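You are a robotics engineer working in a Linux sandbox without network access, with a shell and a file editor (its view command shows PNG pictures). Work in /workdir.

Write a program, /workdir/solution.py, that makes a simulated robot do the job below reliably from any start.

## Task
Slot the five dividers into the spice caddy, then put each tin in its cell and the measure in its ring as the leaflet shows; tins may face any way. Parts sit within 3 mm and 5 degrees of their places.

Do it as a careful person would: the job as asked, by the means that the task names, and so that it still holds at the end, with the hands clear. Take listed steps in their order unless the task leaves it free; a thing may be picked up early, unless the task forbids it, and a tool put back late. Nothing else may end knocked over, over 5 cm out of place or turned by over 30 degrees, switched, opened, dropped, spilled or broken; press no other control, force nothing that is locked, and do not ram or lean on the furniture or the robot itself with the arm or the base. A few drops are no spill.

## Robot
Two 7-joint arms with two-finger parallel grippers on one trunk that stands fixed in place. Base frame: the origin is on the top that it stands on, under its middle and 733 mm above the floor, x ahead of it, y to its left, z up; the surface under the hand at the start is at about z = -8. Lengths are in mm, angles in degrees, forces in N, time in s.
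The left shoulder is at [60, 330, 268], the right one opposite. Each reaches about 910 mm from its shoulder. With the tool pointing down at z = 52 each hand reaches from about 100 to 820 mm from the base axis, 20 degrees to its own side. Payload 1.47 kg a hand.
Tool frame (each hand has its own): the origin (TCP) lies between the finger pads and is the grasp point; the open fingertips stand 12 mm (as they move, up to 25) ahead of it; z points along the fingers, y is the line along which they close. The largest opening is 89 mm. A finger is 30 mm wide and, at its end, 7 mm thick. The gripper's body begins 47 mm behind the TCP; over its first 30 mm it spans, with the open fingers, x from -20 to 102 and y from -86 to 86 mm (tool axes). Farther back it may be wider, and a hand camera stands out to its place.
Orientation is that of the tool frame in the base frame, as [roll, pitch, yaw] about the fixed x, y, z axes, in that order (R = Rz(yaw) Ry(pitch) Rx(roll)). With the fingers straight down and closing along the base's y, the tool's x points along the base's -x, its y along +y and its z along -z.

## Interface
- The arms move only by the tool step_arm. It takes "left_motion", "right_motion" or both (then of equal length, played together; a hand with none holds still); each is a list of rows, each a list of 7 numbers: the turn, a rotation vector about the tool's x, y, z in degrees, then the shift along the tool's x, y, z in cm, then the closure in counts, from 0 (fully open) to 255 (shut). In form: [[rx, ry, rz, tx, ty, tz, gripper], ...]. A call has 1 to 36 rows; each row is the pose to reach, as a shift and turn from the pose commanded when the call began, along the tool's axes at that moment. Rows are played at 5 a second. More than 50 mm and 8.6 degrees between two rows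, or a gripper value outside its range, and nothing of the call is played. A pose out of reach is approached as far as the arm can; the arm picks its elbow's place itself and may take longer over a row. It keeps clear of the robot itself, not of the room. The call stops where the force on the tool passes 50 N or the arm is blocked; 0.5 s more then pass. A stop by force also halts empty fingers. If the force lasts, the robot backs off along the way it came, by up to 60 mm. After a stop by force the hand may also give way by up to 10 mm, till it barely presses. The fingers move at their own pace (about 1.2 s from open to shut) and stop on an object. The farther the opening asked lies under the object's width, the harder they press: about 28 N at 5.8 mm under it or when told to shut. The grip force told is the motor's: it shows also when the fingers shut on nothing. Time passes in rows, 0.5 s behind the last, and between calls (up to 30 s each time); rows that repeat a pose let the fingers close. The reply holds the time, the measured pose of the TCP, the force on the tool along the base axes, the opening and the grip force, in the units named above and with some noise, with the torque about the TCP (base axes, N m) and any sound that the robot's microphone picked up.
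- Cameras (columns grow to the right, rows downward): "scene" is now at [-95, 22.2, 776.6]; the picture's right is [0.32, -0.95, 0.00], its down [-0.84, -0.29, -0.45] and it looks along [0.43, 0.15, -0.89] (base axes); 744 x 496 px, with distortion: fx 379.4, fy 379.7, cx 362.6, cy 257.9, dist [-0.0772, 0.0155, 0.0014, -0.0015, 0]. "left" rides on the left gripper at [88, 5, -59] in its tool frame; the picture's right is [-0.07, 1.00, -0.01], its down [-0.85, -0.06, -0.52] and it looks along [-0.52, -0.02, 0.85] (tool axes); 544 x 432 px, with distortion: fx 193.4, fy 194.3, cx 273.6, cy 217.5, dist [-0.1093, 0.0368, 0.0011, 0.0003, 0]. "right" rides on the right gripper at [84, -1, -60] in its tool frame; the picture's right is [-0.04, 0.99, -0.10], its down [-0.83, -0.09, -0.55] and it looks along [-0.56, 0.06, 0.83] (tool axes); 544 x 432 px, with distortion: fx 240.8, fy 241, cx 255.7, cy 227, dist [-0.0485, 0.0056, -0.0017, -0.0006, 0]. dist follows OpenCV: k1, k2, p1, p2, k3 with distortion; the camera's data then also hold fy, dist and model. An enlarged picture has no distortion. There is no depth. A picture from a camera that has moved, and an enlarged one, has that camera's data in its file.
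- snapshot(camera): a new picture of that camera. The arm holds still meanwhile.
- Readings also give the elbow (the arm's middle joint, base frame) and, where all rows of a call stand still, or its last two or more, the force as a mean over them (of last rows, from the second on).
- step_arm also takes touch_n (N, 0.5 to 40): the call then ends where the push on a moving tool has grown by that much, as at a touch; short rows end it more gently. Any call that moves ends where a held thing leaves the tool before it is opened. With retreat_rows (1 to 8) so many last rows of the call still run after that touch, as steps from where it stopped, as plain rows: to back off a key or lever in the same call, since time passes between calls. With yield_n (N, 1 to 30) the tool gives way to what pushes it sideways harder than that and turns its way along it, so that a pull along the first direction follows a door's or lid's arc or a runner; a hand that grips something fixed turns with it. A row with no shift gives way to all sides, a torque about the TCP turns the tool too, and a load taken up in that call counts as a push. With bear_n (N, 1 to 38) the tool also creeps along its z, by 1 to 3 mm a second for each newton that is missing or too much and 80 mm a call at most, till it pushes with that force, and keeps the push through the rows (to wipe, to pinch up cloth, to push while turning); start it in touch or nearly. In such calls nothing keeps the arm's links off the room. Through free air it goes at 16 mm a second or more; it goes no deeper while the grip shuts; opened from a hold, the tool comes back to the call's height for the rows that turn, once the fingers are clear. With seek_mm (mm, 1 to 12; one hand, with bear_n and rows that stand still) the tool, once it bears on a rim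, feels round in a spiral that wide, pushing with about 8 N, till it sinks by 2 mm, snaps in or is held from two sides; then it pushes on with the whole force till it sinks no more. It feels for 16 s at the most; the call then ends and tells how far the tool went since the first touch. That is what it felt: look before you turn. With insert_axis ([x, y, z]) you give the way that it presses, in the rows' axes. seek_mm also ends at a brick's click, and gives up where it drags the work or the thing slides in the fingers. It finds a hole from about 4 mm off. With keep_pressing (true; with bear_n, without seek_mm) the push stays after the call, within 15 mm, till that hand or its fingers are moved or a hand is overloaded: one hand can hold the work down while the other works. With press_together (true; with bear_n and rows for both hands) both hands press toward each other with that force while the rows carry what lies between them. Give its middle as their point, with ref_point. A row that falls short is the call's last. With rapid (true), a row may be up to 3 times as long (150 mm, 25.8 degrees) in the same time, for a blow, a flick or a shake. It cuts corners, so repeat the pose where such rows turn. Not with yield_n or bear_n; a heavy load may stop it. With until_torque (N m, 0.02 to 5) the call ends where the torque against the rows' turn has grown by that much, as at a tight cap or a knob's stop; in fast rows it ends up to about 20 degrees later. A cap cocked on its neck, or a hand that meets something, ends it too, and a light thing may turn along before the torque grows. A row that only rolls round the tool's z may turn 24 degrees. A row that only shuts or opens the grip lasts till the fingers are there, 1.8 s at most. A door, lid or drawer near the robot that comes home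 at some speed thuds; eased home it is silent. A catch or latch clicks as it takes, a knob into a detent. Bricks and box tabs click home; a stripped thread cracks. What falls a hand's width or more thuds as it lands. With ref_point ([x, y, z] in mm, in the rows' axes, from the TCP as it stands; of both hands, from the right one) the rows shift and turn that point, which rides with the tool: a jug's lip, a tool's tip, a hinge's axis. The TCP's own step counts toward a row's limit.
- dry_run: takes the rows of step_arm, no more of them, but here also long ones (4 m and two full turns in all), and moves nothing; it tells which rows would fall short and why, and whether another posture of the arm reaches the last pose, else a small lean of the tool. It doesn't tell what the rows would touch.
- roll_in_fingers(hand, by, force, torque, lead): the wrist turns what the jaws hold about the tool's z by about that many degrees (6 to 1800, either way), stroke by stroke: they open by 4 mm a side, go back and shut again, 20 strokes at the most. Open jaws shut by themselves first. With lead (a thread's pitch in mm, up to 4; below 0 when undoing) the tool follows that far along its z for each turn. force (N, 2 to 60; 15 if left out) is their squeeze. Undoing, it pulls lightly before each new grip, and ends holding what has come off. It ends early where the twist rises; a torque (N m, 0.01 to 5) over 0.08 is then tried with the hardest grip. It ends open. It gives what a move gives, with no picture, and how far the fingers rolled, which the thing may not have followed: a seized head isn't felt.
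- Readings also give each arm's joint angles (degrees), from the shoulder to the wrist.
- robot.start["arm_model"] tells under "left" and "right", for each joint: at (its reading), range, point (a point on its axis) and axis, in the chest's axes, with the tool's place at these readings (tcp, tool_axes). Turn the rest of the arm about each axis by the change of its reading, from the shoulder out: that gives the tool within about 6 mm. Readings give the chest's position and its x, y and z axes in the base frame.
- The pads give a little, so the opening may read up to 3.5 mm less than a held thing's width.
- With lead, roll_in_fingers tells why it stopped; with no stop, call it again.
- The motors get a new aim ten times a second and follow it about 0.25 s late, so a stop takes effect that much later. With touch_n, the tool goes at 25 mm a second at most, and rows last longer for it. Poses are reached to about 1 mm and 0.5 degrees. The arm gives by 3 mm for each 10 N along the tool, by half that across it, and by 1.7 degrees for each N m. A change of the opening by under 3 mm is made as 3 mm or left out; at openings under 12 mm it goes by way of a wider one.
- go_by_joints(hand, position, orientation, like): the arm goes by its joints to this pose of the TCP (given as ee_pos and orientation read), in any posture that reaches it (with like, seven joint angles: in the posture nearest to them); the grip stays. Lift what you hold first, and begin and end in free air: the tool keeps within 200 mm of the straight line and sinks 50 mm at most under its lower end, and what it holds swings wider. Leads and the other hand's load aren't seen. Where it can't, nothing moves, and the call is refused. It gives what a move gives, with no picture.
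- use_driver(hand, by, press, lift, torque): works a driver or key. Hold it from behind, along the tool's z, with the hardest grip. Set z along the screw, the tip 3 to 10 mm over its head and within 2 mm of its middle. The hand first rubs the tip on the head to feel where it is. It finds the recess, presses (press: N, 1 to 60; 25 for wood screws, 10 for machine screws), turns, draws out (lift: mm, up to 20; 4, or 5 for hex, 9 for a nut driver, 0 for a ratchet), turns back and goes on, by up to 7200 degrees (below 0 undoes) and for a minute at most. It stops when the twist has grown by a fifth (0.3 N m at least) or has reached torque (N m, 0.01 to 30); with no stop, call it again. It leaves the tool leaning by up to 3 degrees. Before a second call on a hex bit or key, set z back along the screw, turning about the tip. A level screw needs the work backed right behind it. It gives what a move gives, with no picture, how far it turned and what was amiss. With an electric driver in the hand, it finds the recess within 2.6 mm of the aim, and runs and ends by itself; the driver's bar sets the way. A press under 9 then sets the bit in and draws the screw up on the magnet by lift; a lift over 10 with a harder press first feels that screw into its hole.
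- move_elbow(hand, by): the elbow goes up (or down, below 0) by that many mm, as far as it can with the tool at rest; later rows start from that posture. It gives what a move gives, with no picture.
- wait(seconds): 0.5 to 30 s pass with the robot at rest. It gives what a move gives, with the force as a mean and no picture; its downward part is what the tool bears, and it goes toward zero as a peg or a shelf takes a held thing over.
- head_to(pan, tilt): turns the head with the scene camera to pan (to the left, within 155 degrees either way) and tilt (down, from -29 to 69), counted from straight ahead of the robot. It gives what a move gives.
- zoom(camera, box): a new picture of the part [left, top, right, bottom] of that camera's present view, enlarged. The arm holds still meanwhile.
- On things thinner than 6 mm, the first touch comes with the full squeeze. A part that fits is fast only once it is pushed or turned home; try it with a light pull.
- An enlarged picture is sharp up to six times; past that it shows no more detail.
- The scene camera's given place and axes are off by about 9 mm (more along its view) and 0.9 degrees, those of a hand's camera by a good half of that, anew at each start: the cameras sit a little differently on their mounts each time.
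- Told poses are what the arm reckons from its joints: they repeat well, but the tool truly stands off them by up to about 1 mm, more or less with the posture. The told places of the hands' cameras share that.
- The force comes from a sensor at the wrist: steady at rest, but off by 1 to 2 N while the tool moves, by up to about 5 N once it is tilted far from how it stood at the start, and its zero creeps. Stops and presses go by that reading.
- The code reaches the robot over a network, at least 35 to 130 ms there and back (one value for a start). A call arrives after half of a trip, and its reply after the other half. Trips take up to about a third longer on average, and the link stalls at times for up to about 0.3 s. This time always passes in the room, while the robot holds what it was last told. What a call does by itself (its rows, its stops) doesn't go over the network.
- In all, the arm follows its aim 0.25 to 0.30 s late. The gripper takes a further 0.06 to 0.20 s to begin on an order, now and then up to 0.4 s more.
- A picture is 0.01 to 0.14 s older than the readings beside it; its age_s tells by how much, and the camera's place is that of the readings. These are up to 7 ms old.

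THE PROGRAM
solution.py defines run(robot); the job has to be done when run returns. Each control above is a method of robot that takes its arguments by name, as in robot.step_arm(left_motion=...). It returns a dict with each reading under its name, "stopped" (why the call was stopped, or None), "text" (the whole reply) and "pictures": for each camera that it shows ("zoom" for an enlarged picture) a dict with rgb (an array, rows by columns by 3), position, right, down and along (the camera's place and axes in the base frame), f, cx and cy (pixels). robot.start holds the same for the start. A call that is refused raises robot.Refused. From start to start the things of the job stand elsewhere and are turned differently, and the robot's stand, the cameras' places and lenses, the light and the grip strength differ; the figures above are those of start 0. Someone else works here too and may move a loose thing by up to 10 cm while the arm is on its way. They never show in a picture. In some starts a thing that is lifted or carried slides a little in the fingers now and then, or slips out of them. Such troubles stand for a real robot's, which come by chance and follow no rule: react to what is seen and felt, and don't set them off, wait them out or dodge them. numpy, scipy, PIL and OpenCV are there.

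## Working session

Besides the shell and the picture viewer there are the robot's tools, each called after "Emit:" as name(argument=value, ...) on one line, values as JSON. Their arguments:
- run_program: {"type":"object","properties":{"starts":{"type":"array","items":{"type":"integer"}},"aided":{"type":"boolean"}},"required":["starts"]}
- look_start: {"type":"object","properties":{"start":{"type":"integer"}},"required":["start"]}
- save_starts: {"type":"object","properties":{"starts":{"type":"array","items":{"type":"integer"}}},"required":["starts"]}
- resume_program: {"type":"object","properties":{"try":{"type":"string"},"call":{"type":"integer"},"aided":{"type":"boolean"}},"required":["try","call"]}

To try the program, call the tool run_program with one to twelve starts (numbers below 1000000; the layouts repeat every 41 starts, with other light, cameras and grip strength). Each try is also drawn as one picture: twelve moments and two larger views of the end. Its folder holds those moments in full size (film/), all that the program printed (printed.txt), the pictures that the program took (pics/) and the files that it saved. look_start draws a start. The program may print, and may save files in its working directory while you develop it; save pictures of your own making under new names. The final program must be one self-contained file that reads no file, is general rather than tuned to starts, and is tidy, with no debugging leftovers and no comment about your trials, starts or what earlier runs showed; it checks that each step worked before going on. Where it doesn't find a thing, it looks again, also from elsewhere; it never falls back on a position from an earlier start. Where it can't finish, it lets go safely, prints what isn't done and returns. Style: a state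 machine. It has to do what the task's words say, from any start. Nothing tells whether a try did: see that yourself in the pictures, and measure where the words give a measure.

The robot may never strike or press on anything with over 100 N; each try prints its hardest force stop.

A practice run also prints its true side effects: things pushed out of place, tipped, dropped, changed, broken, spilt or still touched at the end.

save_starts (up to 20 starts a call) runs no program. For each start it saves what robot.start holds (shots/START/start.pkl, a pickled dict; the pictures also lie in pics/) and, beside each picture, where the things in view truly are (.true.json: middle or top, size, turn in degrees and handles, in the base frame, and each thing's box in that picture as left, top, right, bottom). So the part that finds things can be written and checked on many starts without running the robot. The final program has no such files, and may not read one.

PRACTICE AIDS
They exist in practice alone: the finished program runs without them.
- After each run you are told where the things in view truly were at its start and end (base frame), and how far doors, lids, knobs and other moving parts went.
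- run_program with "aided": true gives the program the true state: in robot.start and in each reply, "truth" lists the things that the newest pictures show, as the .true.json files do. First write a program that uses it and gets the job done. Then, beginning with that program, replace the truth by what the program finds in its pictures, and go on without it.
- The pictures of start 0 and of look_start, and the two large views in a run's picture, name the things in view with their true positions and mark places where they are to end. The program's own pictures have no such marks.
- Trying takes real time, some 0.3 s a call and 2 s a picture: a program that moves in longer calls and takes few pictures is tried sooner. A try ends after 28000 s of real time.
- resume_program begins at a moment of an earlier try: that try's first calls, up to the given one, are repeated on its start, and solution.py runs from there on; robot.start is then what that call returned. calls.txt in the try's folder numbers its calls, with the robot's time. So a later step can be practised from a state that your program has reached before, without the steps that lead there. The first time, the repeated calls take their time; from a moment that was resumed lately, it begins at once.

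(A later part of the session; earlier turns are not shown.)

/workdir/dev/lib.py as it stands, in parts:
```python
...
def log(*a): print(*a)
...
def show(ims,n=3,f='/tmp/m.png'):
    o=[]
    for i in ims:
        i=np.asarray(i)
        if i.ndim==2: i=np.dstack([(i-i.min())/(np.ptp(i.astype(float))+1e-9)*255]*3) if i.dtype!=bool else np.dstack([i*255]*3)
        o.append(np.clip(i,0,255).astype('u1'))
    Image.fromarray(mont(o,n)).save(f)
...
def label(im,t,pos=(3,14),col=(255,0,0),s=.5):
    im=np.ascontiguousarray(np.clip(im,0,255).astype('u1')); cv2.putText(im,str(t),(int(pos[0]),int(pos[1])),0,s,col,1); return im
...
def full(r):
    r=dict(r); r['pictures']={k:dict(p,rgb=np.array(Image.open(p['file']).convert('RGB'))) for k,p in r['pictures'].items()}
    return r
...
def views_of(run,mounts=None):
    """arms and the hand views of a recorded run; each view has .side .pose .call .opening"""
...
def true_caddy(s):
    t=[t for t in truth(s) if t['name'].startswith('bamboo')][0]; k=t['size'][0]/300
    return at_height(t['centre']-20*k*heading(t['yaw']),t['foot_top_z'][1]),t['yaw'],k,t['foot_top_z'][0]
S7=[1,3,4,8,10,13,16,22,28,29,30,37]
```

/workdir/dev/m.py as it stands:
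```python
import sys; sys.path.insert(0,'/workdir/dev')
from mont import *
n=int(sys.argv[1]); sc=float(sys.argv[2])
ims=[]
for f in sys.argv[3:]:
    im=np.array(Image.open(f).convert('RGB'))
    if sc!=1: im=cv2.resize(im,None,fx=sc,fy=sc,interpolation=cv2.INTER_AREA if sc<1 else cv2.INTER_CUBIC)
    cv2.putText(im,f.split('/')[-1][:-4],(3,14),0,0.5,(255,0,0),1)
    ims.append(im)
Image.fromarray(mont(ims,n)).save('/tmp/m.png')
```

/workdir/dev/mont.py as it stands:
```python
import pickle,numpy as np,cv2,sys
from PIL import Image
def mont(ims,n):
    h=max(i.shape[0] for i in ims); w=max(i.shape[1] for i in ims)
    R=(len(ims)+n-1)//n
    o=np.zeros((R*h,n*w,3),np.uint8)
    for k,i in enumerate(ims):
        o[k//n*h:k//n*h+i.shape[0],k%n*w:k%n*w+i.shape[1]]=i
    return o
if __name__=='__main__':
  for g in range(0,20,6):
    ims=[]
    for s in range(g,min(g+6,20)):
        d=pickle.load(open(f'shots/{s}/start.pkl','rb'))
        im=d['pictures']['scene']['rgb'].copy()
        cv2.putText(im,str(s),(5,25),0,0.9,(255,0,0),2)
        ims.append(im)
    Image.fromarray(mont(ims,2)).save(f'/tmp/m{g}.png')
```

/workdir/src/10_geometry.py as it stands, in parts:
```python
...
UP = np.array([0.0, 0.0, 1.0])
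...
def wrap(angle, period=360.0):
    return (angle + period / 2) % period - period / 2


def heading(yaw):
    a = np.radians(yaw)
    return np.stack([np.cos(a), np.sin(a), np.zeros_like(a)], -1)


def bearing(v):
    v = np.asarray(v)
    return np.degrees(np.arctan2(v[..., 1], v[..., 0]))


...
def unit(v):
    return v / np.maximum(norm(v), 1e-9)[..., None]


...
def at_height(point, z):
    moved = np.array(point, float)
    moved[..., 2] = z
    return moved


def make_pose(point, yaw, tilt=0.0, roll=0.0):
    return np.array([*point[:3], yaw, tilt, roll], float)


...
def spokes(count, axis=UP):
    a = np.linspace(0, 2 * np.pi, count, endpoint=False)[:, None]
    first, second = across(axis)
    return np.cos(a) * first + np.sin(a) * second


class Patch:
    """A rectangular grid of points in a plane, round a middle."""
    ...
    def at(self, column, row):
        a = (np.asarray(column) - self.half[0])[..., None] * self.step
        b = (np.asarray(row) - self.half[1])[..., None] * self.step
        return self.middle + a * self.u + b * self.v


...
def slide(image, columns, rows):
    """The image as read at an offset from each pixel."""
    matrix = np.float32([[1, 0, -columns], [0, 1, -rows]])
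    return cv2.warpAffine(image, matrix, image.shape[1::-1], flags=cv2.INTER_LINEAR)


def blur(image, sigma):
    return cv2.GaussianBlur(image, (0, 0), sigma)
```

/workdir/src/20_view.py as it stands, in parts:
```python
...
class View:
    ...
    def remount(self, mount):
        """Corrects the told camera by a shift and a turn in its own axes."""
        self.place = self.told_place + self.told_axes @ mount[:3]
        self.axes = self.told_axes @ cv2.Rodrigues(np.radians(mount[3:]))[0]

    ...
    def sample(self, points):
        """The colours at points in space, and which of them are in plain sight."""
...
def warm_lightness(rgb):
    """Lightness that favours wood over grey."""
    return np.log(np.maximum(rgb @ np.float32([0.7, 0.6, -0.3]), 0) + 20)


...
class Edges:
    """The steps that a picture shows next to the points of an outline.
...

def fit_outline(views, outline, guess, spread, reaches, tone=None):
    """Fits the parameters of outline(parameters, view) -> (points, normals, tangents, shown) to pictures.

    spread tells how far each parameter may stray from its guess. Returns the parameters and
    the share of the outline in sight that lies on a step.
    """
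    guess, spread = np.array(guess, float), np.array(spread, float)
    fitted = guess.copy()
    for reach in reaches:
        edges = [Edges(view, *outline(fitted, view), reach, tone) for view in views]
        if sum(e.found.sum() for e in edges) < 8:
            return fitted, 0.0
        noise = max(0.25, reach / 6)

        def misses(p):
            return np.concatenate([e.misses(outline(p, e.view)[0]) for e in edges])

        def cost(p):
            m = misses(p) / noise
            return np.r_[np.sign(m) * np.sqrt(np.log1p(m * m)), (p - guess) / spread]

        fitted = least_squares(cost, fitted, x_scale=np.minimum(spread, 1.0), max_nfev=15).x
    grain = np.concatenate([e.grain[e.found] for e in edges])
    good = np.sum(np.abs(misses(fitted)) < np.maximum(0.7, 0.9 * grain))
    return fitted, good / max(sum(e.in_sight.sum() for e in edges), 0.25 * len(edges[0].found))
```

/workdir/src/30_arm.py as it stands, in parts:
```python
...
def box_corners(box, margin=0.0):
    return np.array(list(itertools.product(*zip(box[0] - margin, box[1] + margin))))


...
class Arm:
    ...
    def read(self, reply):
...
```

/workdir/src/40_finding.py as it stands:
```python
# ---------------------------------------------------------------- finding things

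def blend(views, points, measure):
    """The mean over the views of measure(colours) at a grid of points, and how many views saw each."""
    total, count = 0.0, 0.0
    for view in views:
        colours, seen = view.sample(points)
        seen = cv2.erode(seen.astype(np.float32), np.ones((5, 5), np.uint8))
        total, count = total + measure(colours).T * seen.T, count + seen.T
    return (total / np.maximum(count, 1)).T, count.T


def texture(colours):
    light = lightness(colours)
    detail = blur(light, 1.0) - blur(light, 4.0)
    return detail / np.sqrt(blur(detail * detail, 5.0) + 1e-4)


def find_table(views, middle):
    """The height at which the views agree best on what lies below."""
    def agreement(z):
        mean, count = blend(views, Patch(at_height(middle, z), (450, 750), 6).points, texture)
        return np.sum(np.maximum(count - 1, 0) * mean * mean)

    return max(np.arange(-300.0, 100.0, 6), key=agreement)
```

View /tmp/m.png

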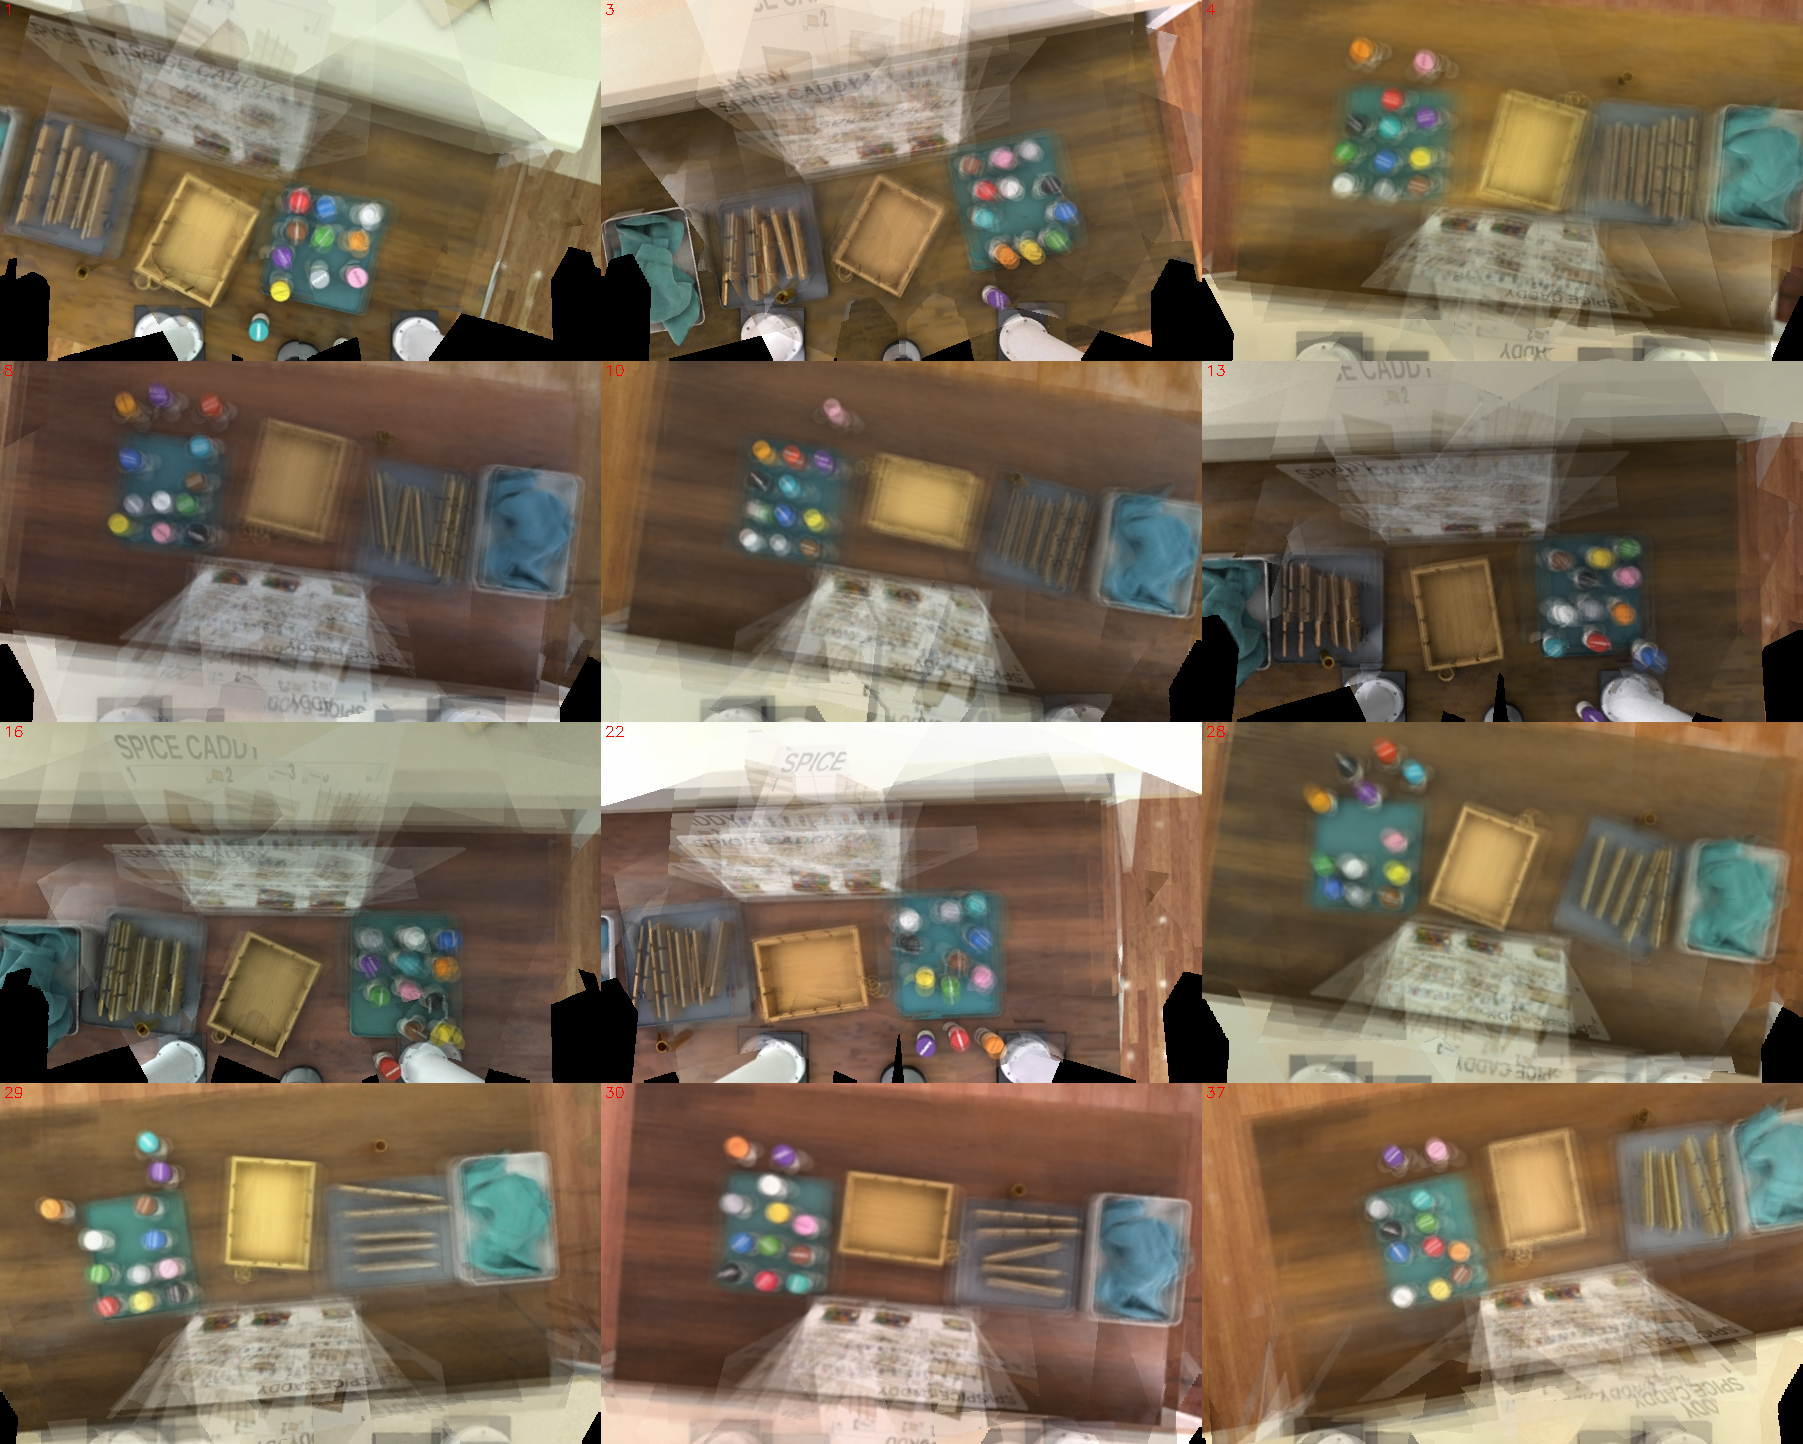

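```bash
cd /workdir && python3 dev/m.py 4 0.8 runs/004_start0/pics/00[56]_zoom.png runs/006_start12/pics/08[1345]_zoom.png $(ls runs/006_start9/pics/*zoom.png | tail -5 | head -2)
```

```text
(no output)
```

View /tmp/m.png

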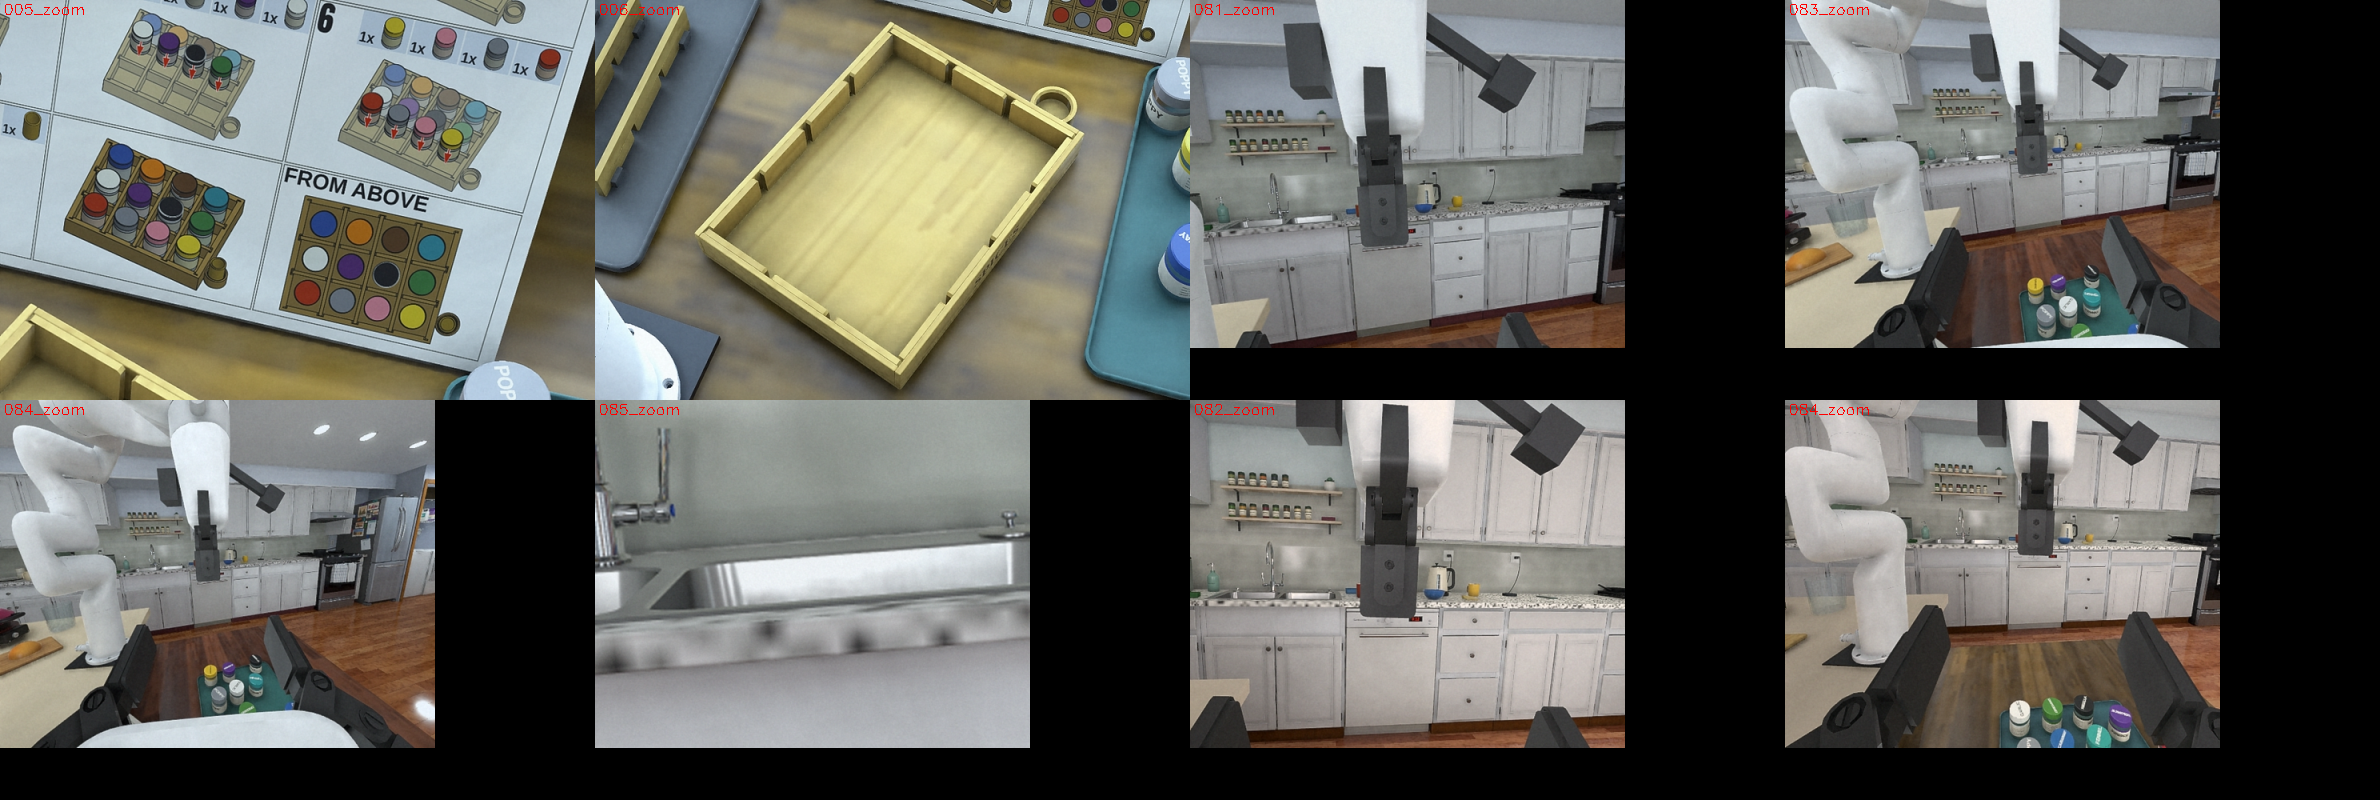

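```bash
cd /workdir && python3 - <<'E'
s=open('src/20_view.py').read()
s=s[:s.index('def fit_outline')]
open('src/20_view.py','w').write(s)
E
cat > src/25_things.py <<'E'
# ---------------------------------------------------------------- things

def box_surface(low, high, step):
    ticks = [np.linspace(a, b, int(np.ceil((b - a) / step)) + 1) for a, b in zip(low, high)]
    grid = np.stack(np.meshgrid(*ticks), -1).reshape(-1, 3)
    return grid[np.any((grid == low) | (grid == high), 1)]


def straight_edge(a, b, normal, shown, count):
    a, b = np.array(a, float), np.array(b, float)
    return (np.linspace(a, b, count), np.tile(normal, (count, 1)), np.tile(unit(b - a), (count, 1)),
            np.full(count, shown))


class Thing:
    """A rigid thing. Its shape is given in its own axes at nominal size."""
    tone = None

    def __init__(self, place, axes, scale):
        self.place, self.axes, self.scale = np.array(place, float), axes, scale

    @property
    def yaw(self):
        return bearing(self.axes[:, 0])

    def world(self, points):
        return self.place + np.asarray(points) @ self.axes.T * self.scale

    def local(self, points):
        return (np.asarray(points) - self.place) @ self.axes / self.scale

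    def put(self, place, axes):
        other = copy.copy(self)
        other.place, other.axes = place, axes
        return other

    def nudged(self, change):
        """A copy that is shifted along, and turned about, its own axes, and grown by a percentage."""
        other = self.put(self.place + self.axes @ change[:3], self.axes @ turn_by(change[3:6]))
        other.scale = self.scale * (1 + change[6] / 100)
        return other

    def edges_in(self, view, reach):
        points, normals, tangents, shown = map(np.concatenate, zip(*self.outline(self.local(view.place))))
        return points, Edges(view, self.world(points), normals @ self.axes.T, tangents @ self.axes.T,
                             shown, reach, type(self).tone)

    def fitted(self, views, spread, reaches):
        """The thing moved so that its outline fits the pictures, and the share of it that does.

        spread tells how far each figure of nudged() may stray. Six more entries let the
        camera's mount vary too; the views then keep the corrected mount.
        """
        spread = np.r_[spread, np.zeros(13 - len(spread))]
        free, mounts = spread > 0, [view.mount for view in views]

        def varied(values):
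            change = np.zeros(13)
            change[free] = values
            if free[7:].any():
                for view, mount in zip(views, mounts):
                    view.remount(mount + change[7:])
            return self.nudged(change)

        def misses(values):
            thing = varied(values)
            return np.concatenate([edges.misses(thing.world(points)) for points, edges in matches])

        def cost(values):
            miss = misses(values) / max(0.25, reach / 6)
            return np.r_[np.sign(miss) * np.sqrt(np.log1p(miss * miss)), values / spread[free]]

        best = np.zeros(free.sum())
        for reach in reaches:
            matches = [varied(best).edges_in(view, reach) for view in views]
            if sum(edges.found.sum() for _, edges in matches) < 8:
                return self, 0.0
            best = least_squares(cost, best, max_nfev=15).x
        grain = np.concatenate([edges.grain[edges.found] for _, edges in matches])
        good = np.sum(np.abs(misses(best)) < np.maximum(0.7, 0.9 * grain))
        return varied(best), good / max(sum(edges.in_sight.sum() for _, edges in matches), 20)


class Caddy(Thing):
    """Its origin is the middle of its rim; the ring is at the +x end, on the -y side."""
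    tone = warm_lightness
    HALF_X, HALF_Y, HEIGHT, FLOOR, PITCH = 130.0, 100.0, 38.0, 5.0, 60.0
    RING, RING_RADIUS = np.array([149.5, -61.0, -19.0]), 20.5

    def outline(self, eye):
        x, y = self.HALF_X, self.HALF_Y
        for s in (1, -1):
            yield straight_edge((s * x, 6 - y, 0), (s * x, y - 6, 0), (s, 0, 0), s * eye[0] < x, 32)
            yield straight_edge((6 - x, s * y, 0), (x - 6, s * y, 0), (0, s, 0), s * eye[1] < y, 40)

    def corners(self, margin=0.0):
        return self.world(box_corners(np.array([(-130, -100, -self.HEIGHT), (130, 100, 0)]), margin))

    def surface(self):
        x, y = self.HALF_X, self.HALF_Y
        rims = [box_surface((k - x, k - y, -20), (x - k, y - k, 20), 5) for k in (0, 10)]
        return self.world(np.concatenate([rim[rim[:, 2] == 0] for rim in rims]
                                         + [self.RING + self.RING_RADIUS * spokes(24)]))


class Leaflet(Thing):
    """A sheet that leans back on a stand. The origin is the middle of its foot; x is its right."""
    tone = lightness
    HALF, LENGTH = 210.0, 297.0
    SLOPE, FACING = np.array([0, 0.5, 0.866]), np.array([0, -0.866, 0.5])

    def sheet(self, middle, half, step):
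        """A patch on the sheet, upright as it is read."""
        return Patch(self.world([middle[0], 0, 0] + middle[1] * self.SLOPE), half, step,
                     self.axes[:, 0] * self.scale, -self.axes @ self.SLOPE * self.scale)

    def faces(self, view):
        return unit(self.local(view.place) - 100 * self.SLOPE) @ self.FACING > 0.25

    def outline(self, eye):
        shown = eye @ self.FACING > 0
        yield straight_edge((5 - self.HALF, 0, 0), (self.HALF - 5, 0, 0), -self.SLOPE, shown, 30)
        for s in (1, -1):
            foot = np.array([s * self.HALF, 0, 0])
            yield straight_edge(foot + 5 * self.SLOPE, foot + 290 * self.SLOPE, (s, 0, 0), shown, 30)

    def surface(self):
        return self.sheet((0, self.LENGTH / 2), (self.HALF, self.LENGTH / 2), 10).points.reshape(-1, 3)


E
python3 - <<'E'
import re
s=open('/workdir/src/10_geometry.py').read()
s=s.replace('''def make_pose(''','''def turn_by(vector):
    """The rotation matrix for a rotation vector."""
    return cv2.Rodrigues(np.radians(np.asarray(vector, float)))[0]


def make_pose(''',1)
open('/workdir/src/10_geometry.py','w').write(s)
s=open('/workdir/src/20_view.py').read()
s=s.replace('''        self.place = self.told_place + self.told_axes @ mount[:3]
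        self.axes = self.told_axes @ cv2.Rodrigues(np.radians(mount[3:]))[0]''','''        self.mount = mount
        self.place = self.told_place + self.told_axes @ mount[:3]
        self.axes = self.told_axes @ turn_by(mount[3:])''')
open('/workdir/src/20_view.py','w').write(s)
E
cat >> src/40_finding.py <<'E'
def woodiness(colours):
    return (colours[..., :2].min(-1) - colours[..., 2]) / 50


def line_mean(image, yaw, length):
    """The mean of the image along a line of that length, in pixels, through each pixel."""
    half = int(length / 2) + 2
    rows, columns = np.mgrid[-half:half + 1, -half:half + 1]
    x, y, _ = heading(yaw)
    kernel = np.maximum(1 - np.abs(columns * y - rows * x), 0) * (np.abs(columns * x + rows * y) <= length / 2)
    return cv2.filter2D(image, -1, kernel / kernel.sum(), borderType=cv2.BORDER_CONSTANT)


def find_caddy(views, middle, half, scale=1.0, yaws=np.arange(0.0, 180.0, 4)):
    """The wooden rectangle at the middle's height that stands out best on all four sides."""
    patch = Patch(middle, half, 4)
    wood = blend(views, patch.points, woodiness)[0]
    best = (0.0, None)
    for yaw in yaws:
        steps = []
        for side, reach, length in ((yaw, Caddy.HALF_X, Caddy.HALF_Y), (yaw + 90, Caddy.HALF_Y, Caddy.HALF_X)):
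            lines, outward = line_mean(wood, side + 90, 1.7 * length / patch.step), heading(side)[:2] / patch.step
            steps += [slide(lines, *(s * (reach * scale - 14) * outward))
                      - slide(lines, *(s * (reach * scale + 16) * outward)) for s in (1, -1)]
        _, score, _, pixel = cv2.minMaxLoc(np.min(steps, 0) + np.mean(steps, 0) / 2)
        if score > best[0]:
            best = score, Caddy(patch.at(*pixel), turn_by(UP * yaw), scale)
    return best[1]


def with_ring_placed(caddy, views):
    """The caddy, or the caddy turned half round, whichever has a ring where it belongs."""
    def ring_contrast(candidate):
        circles = candidate.world(Caddy.RING + np.array([17.5, 24.5])[:, None, None] * spokes(40))
        circles = circles[:, candidate.local(circles[1])[:, 0] > Caddy.HALF_X + 12]
        total = 0.0
        for view in views:
            colours, seen = view.sample(circles)
            total += np.sum(np.tanh(-5 * np.diff(warm_lightness(colours), axis=0)) * seen.all(0))
        log("ring", total)  #dbg
        return total

    return max(caddy, caddy.put(caddy.place, caddy.axes @ turn_by(UP * 180)), key=ring_contrast)


def paleness(colours):
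    return np.sqrt(colours.min(-1))


def find_leaflet(views, caddy, table):
    """The pale sheet with the two dark pictures in its lowest row that faces the caddy."""
    pattern = np.zeros((24, 48), np.float32)
    pattern[:22, 3:45] = 1
    pattern[14:21, 20:28] = pattern[15:21, 33:41] = 0
    pattern = blur(pattern, 1.0)

    def match(yaw, distance):
        leaflet = Leaflet(at_height(caddy.place, table) + distance * heading(yaw + 90), turn_by(UP * yaw), 1.0)
        patch, facing = leaflet.sheet((0, 95), (520, 120), 10), [v for v in views if leaflet.faces(v)]
        if not facing:
            return -1.0, yaw, distance, None
        image = blend(facing, patch.points, paleness)[0][:24]
        _, score, _, (column, _) = cv2.minMaxLoc(cv2.matchTemplate(image, pattern, cv2.TM_CCOEFF_NORMED))
        return score, yaw, distance, leaflet.put(patch.at(column + 23.5, 21.5), leaflet.axes)

    best = max(match(yaw, distance) for yaw in range(0, 360, 10) for distance in range(110, 400, 20))
    best = max(match(best[1] + a, best[2] + b) for a in range(-8, 9, 2) for b in range(-20, 21, 5))
    log("leaflet", best[:3])  #dbg
    return best[3] if best[0] > 0.5 else None


E
cat > /tmp/a.py <<'E'
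exec(open('/workdir/dev/lib.py').read())
ims=[]
for s in S7:
    arms,L=views_of(f'007_start{s}'); V=[l() for l in L]; t=time.time()
    z=find_table(V,[480,0,0]); T=true_caddy(s)
    c=find_caddy(V,[480,0,z+28],(450,600))
    c,q=c.fitted(V,[20,20,20,0,0,5,4],(16,10,6)); c=with_ring_placed(c,V)
    print(s,c.place-T[0],wrap(c.yaw-T[1]),c.scale-T[2],q,time.time()-t)
    l=find_leaflet(V,c,c.place[2]-38*c.scale)
    l2,q=l.fitted([v for v in V if l.faces(v)],[20,20,5,2,0,5,4],(16,10,6))
    print('   ',l.place,l.yaw,l2.place,l2.yaw,l2.scale,l2.axes[:,2],q,time.time()-t)
    m,c=blend([v for v in V if l.faces(v)],l2.sheet((0,148),(230,168),1).points,lambda c:c)
    ims.append(label(m,s))
show(ims,4)
E
python3 /tmp/a.py
```

```text
ring 0.6663641
ring 6.0617476
1 [-168.89  250.87   -3.71] -160.3325166805485 -0.03912421854797998 0.0967741935483871 2.177319049835205
leaflet (0.6654990315437317, 260, 410)
    [524.28 211.68  -4.61] -100.0 [538.19 223.51  -6.13] -104.15309198100708 0.9978150146271403 [-0.02  0.    1.  ] 0.3632075471698113 3.236316442489624
ring -9.909634
ring -15.270664
3 [ 175.8  -549.1    -8.36] -7.6605475264738345 0.10536320965839385 0.058666666666666666 1.9012129306793213
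leaflet (0.6011248230934143, 282, 350)
    [ 803.87 -206.54  -18.21] -78.0 [ 801.96 -199.71  -18.52] -77.4098862032141 1.020148589084807 [-0. -0.  1.] 0.07804878048780488 3.1066927909851074
ring -17.497738
ring 62.17842
4 [  5.63  -5.13 -13.43] 0.20687206131887592 0.040691506591486126 0.5402906208718626 1.9358892440795898
leaflet (0.7007580399513245, 86, 165)
    [ 391.43  -18.07 -192.99] 86.0 [ 385.36  -25.11 -185.6 ] 83.87844524708183 1.0254344999590745 [-0.01  0.    1.  ] 0.4989561586638831 3.2591123580932617
ring 108.36202
ring -13.069698
8 [-2.63  0.62  2.12] 0.1722462151199693 0.0109695619854977 0.705607476635514 1.8466229438781738
leaflet (0.7915807962417603, 84, 235)
    [ 402.23   43.15 -176.56] 84.0 [ 398.45   44.99 -171.76] 83.47913649955903 1.0064134617021652 [-0.  0.  1.] 0.5685557586837294 3.18034291267395
ring 51.308357
ring 23.561535
10 [2.5  1.37 0.84] 0.574833517478055 0.05312215910477436 0.3185378590078329 1.916215181350708
leaflet (0.8372765183448792, 82, 210)
    [ 377.45   -9.68 -181.52] 82.0 [ 377.29   -5.4  -179.95] 81.29144319005816 1.002440937362281 [-0.  0.  1.] 0.4388349514563107 3.213932514190674
ring -3.1759298
ring 33.550575
13 [ 2.6  -7.82 15.4 ] 0.050453337279321886 -0.0337053127232142 0.5124653739612188 1.8960678577423096
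leaflet (0.790231466293335, 272, 190)
    [487.17  98.86  10.82] -87.99999999999999 [491.09  99.34   2.15] -88.28931929030631 0.9879482613544505 [0. 0. 1.] 0.5516304347826086 3.145064115524292
ring 36.889755
ring -19.861898
16 [-6.01 -1.22 -0.21] -0.8653098595790425 -0.0034064175296658616 0.6227758007117438 1.9135499000549316
leaflet (0.735665500164032, 272, 205)
    [455.52  55.91  -4.7 ] -87.99999999999999 [456.33  60.86  -1.85] -90.46445030527549 1.011669854192116 [0.01 0.   1.  ] 0.7110552763819096 3.1352810859680176
ring 20.153658
ring -1.5445937
22 [ 1.28 -0.05  0.92] -179.97889126043657 -0.020095975595682436 0.5107692307692308 1.9399282932281494
leaflet (0.7078268527984619, 274, 195)
    [497.74 219.62  -7.69] -86.0 [501.61 224.96  -6.41] -88.27175648232843 1.0097295736459762 [-0. -0.  1.] 0.5492957746478874 3.185974597930908
ring 0.86109805
ring 63.772842
28 [-1.21 -0.54  1.68] 0.4411273466689636 0.005154065538706787 0.4561664190193165 1.9316720962524414
leaflet (0.8258024454116821, 82, 155)
    [ 408.48   51.37 -173.64] 82.0 [ 407.44   50.27 -170.89] 82.37419712234528 0.995004336539632 [-0.01  0.    1.  ] 0.3619246861924686 3.409064531326294
ring 158.56969
ring -10.064276
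29 [ 7.93 -1.92  4.57] -0.06904311967178955 0.0064655548161056675 0.6662251655629139 1.925793170928955
leaflet (0.7876359224319458, 96, 235)
    [ 370.42   77.92 -175.32] 96.00000000000001 [ 367.99   75.87 -182.32] 94.87560316723108 1.0068972199165966 [0.01 0.   1.  ] 0.5883424408014571 3.2773826122283936
ring -10.953798
ring 137.0992
30 [3.03 0.02 0.42] -0.3468214499094131 0.006176395954966107 0.6421291053227633 1.8665783405303955
leaflet (0.811547040939331, 86, 225)
    [ 369.75   22.24 -184.08] 86.0 [ 366.05   19.99 -180.81] 85.16286928685193 1.0025053880080395 [-0.01  0.    1.  ] 0.6480446927374302 3.2106518745422363
ring -4.4016805
ring 49.39768
37 [-5.34 -1.47 -4.6 ] 0.5910808054104848 0.010983997306789561 0.580602883355177 1.949944019317627
leaflet (0.7872649431228638, 100, 230)
    [ 441.11 -145.59 -188.28] 100.0 [ 436.38 -146.55 -189.15] 99.67997694678843 1.0062175700366254 [-0. -0.  1.] 0.4542124542124542 3.2699458599090576
```

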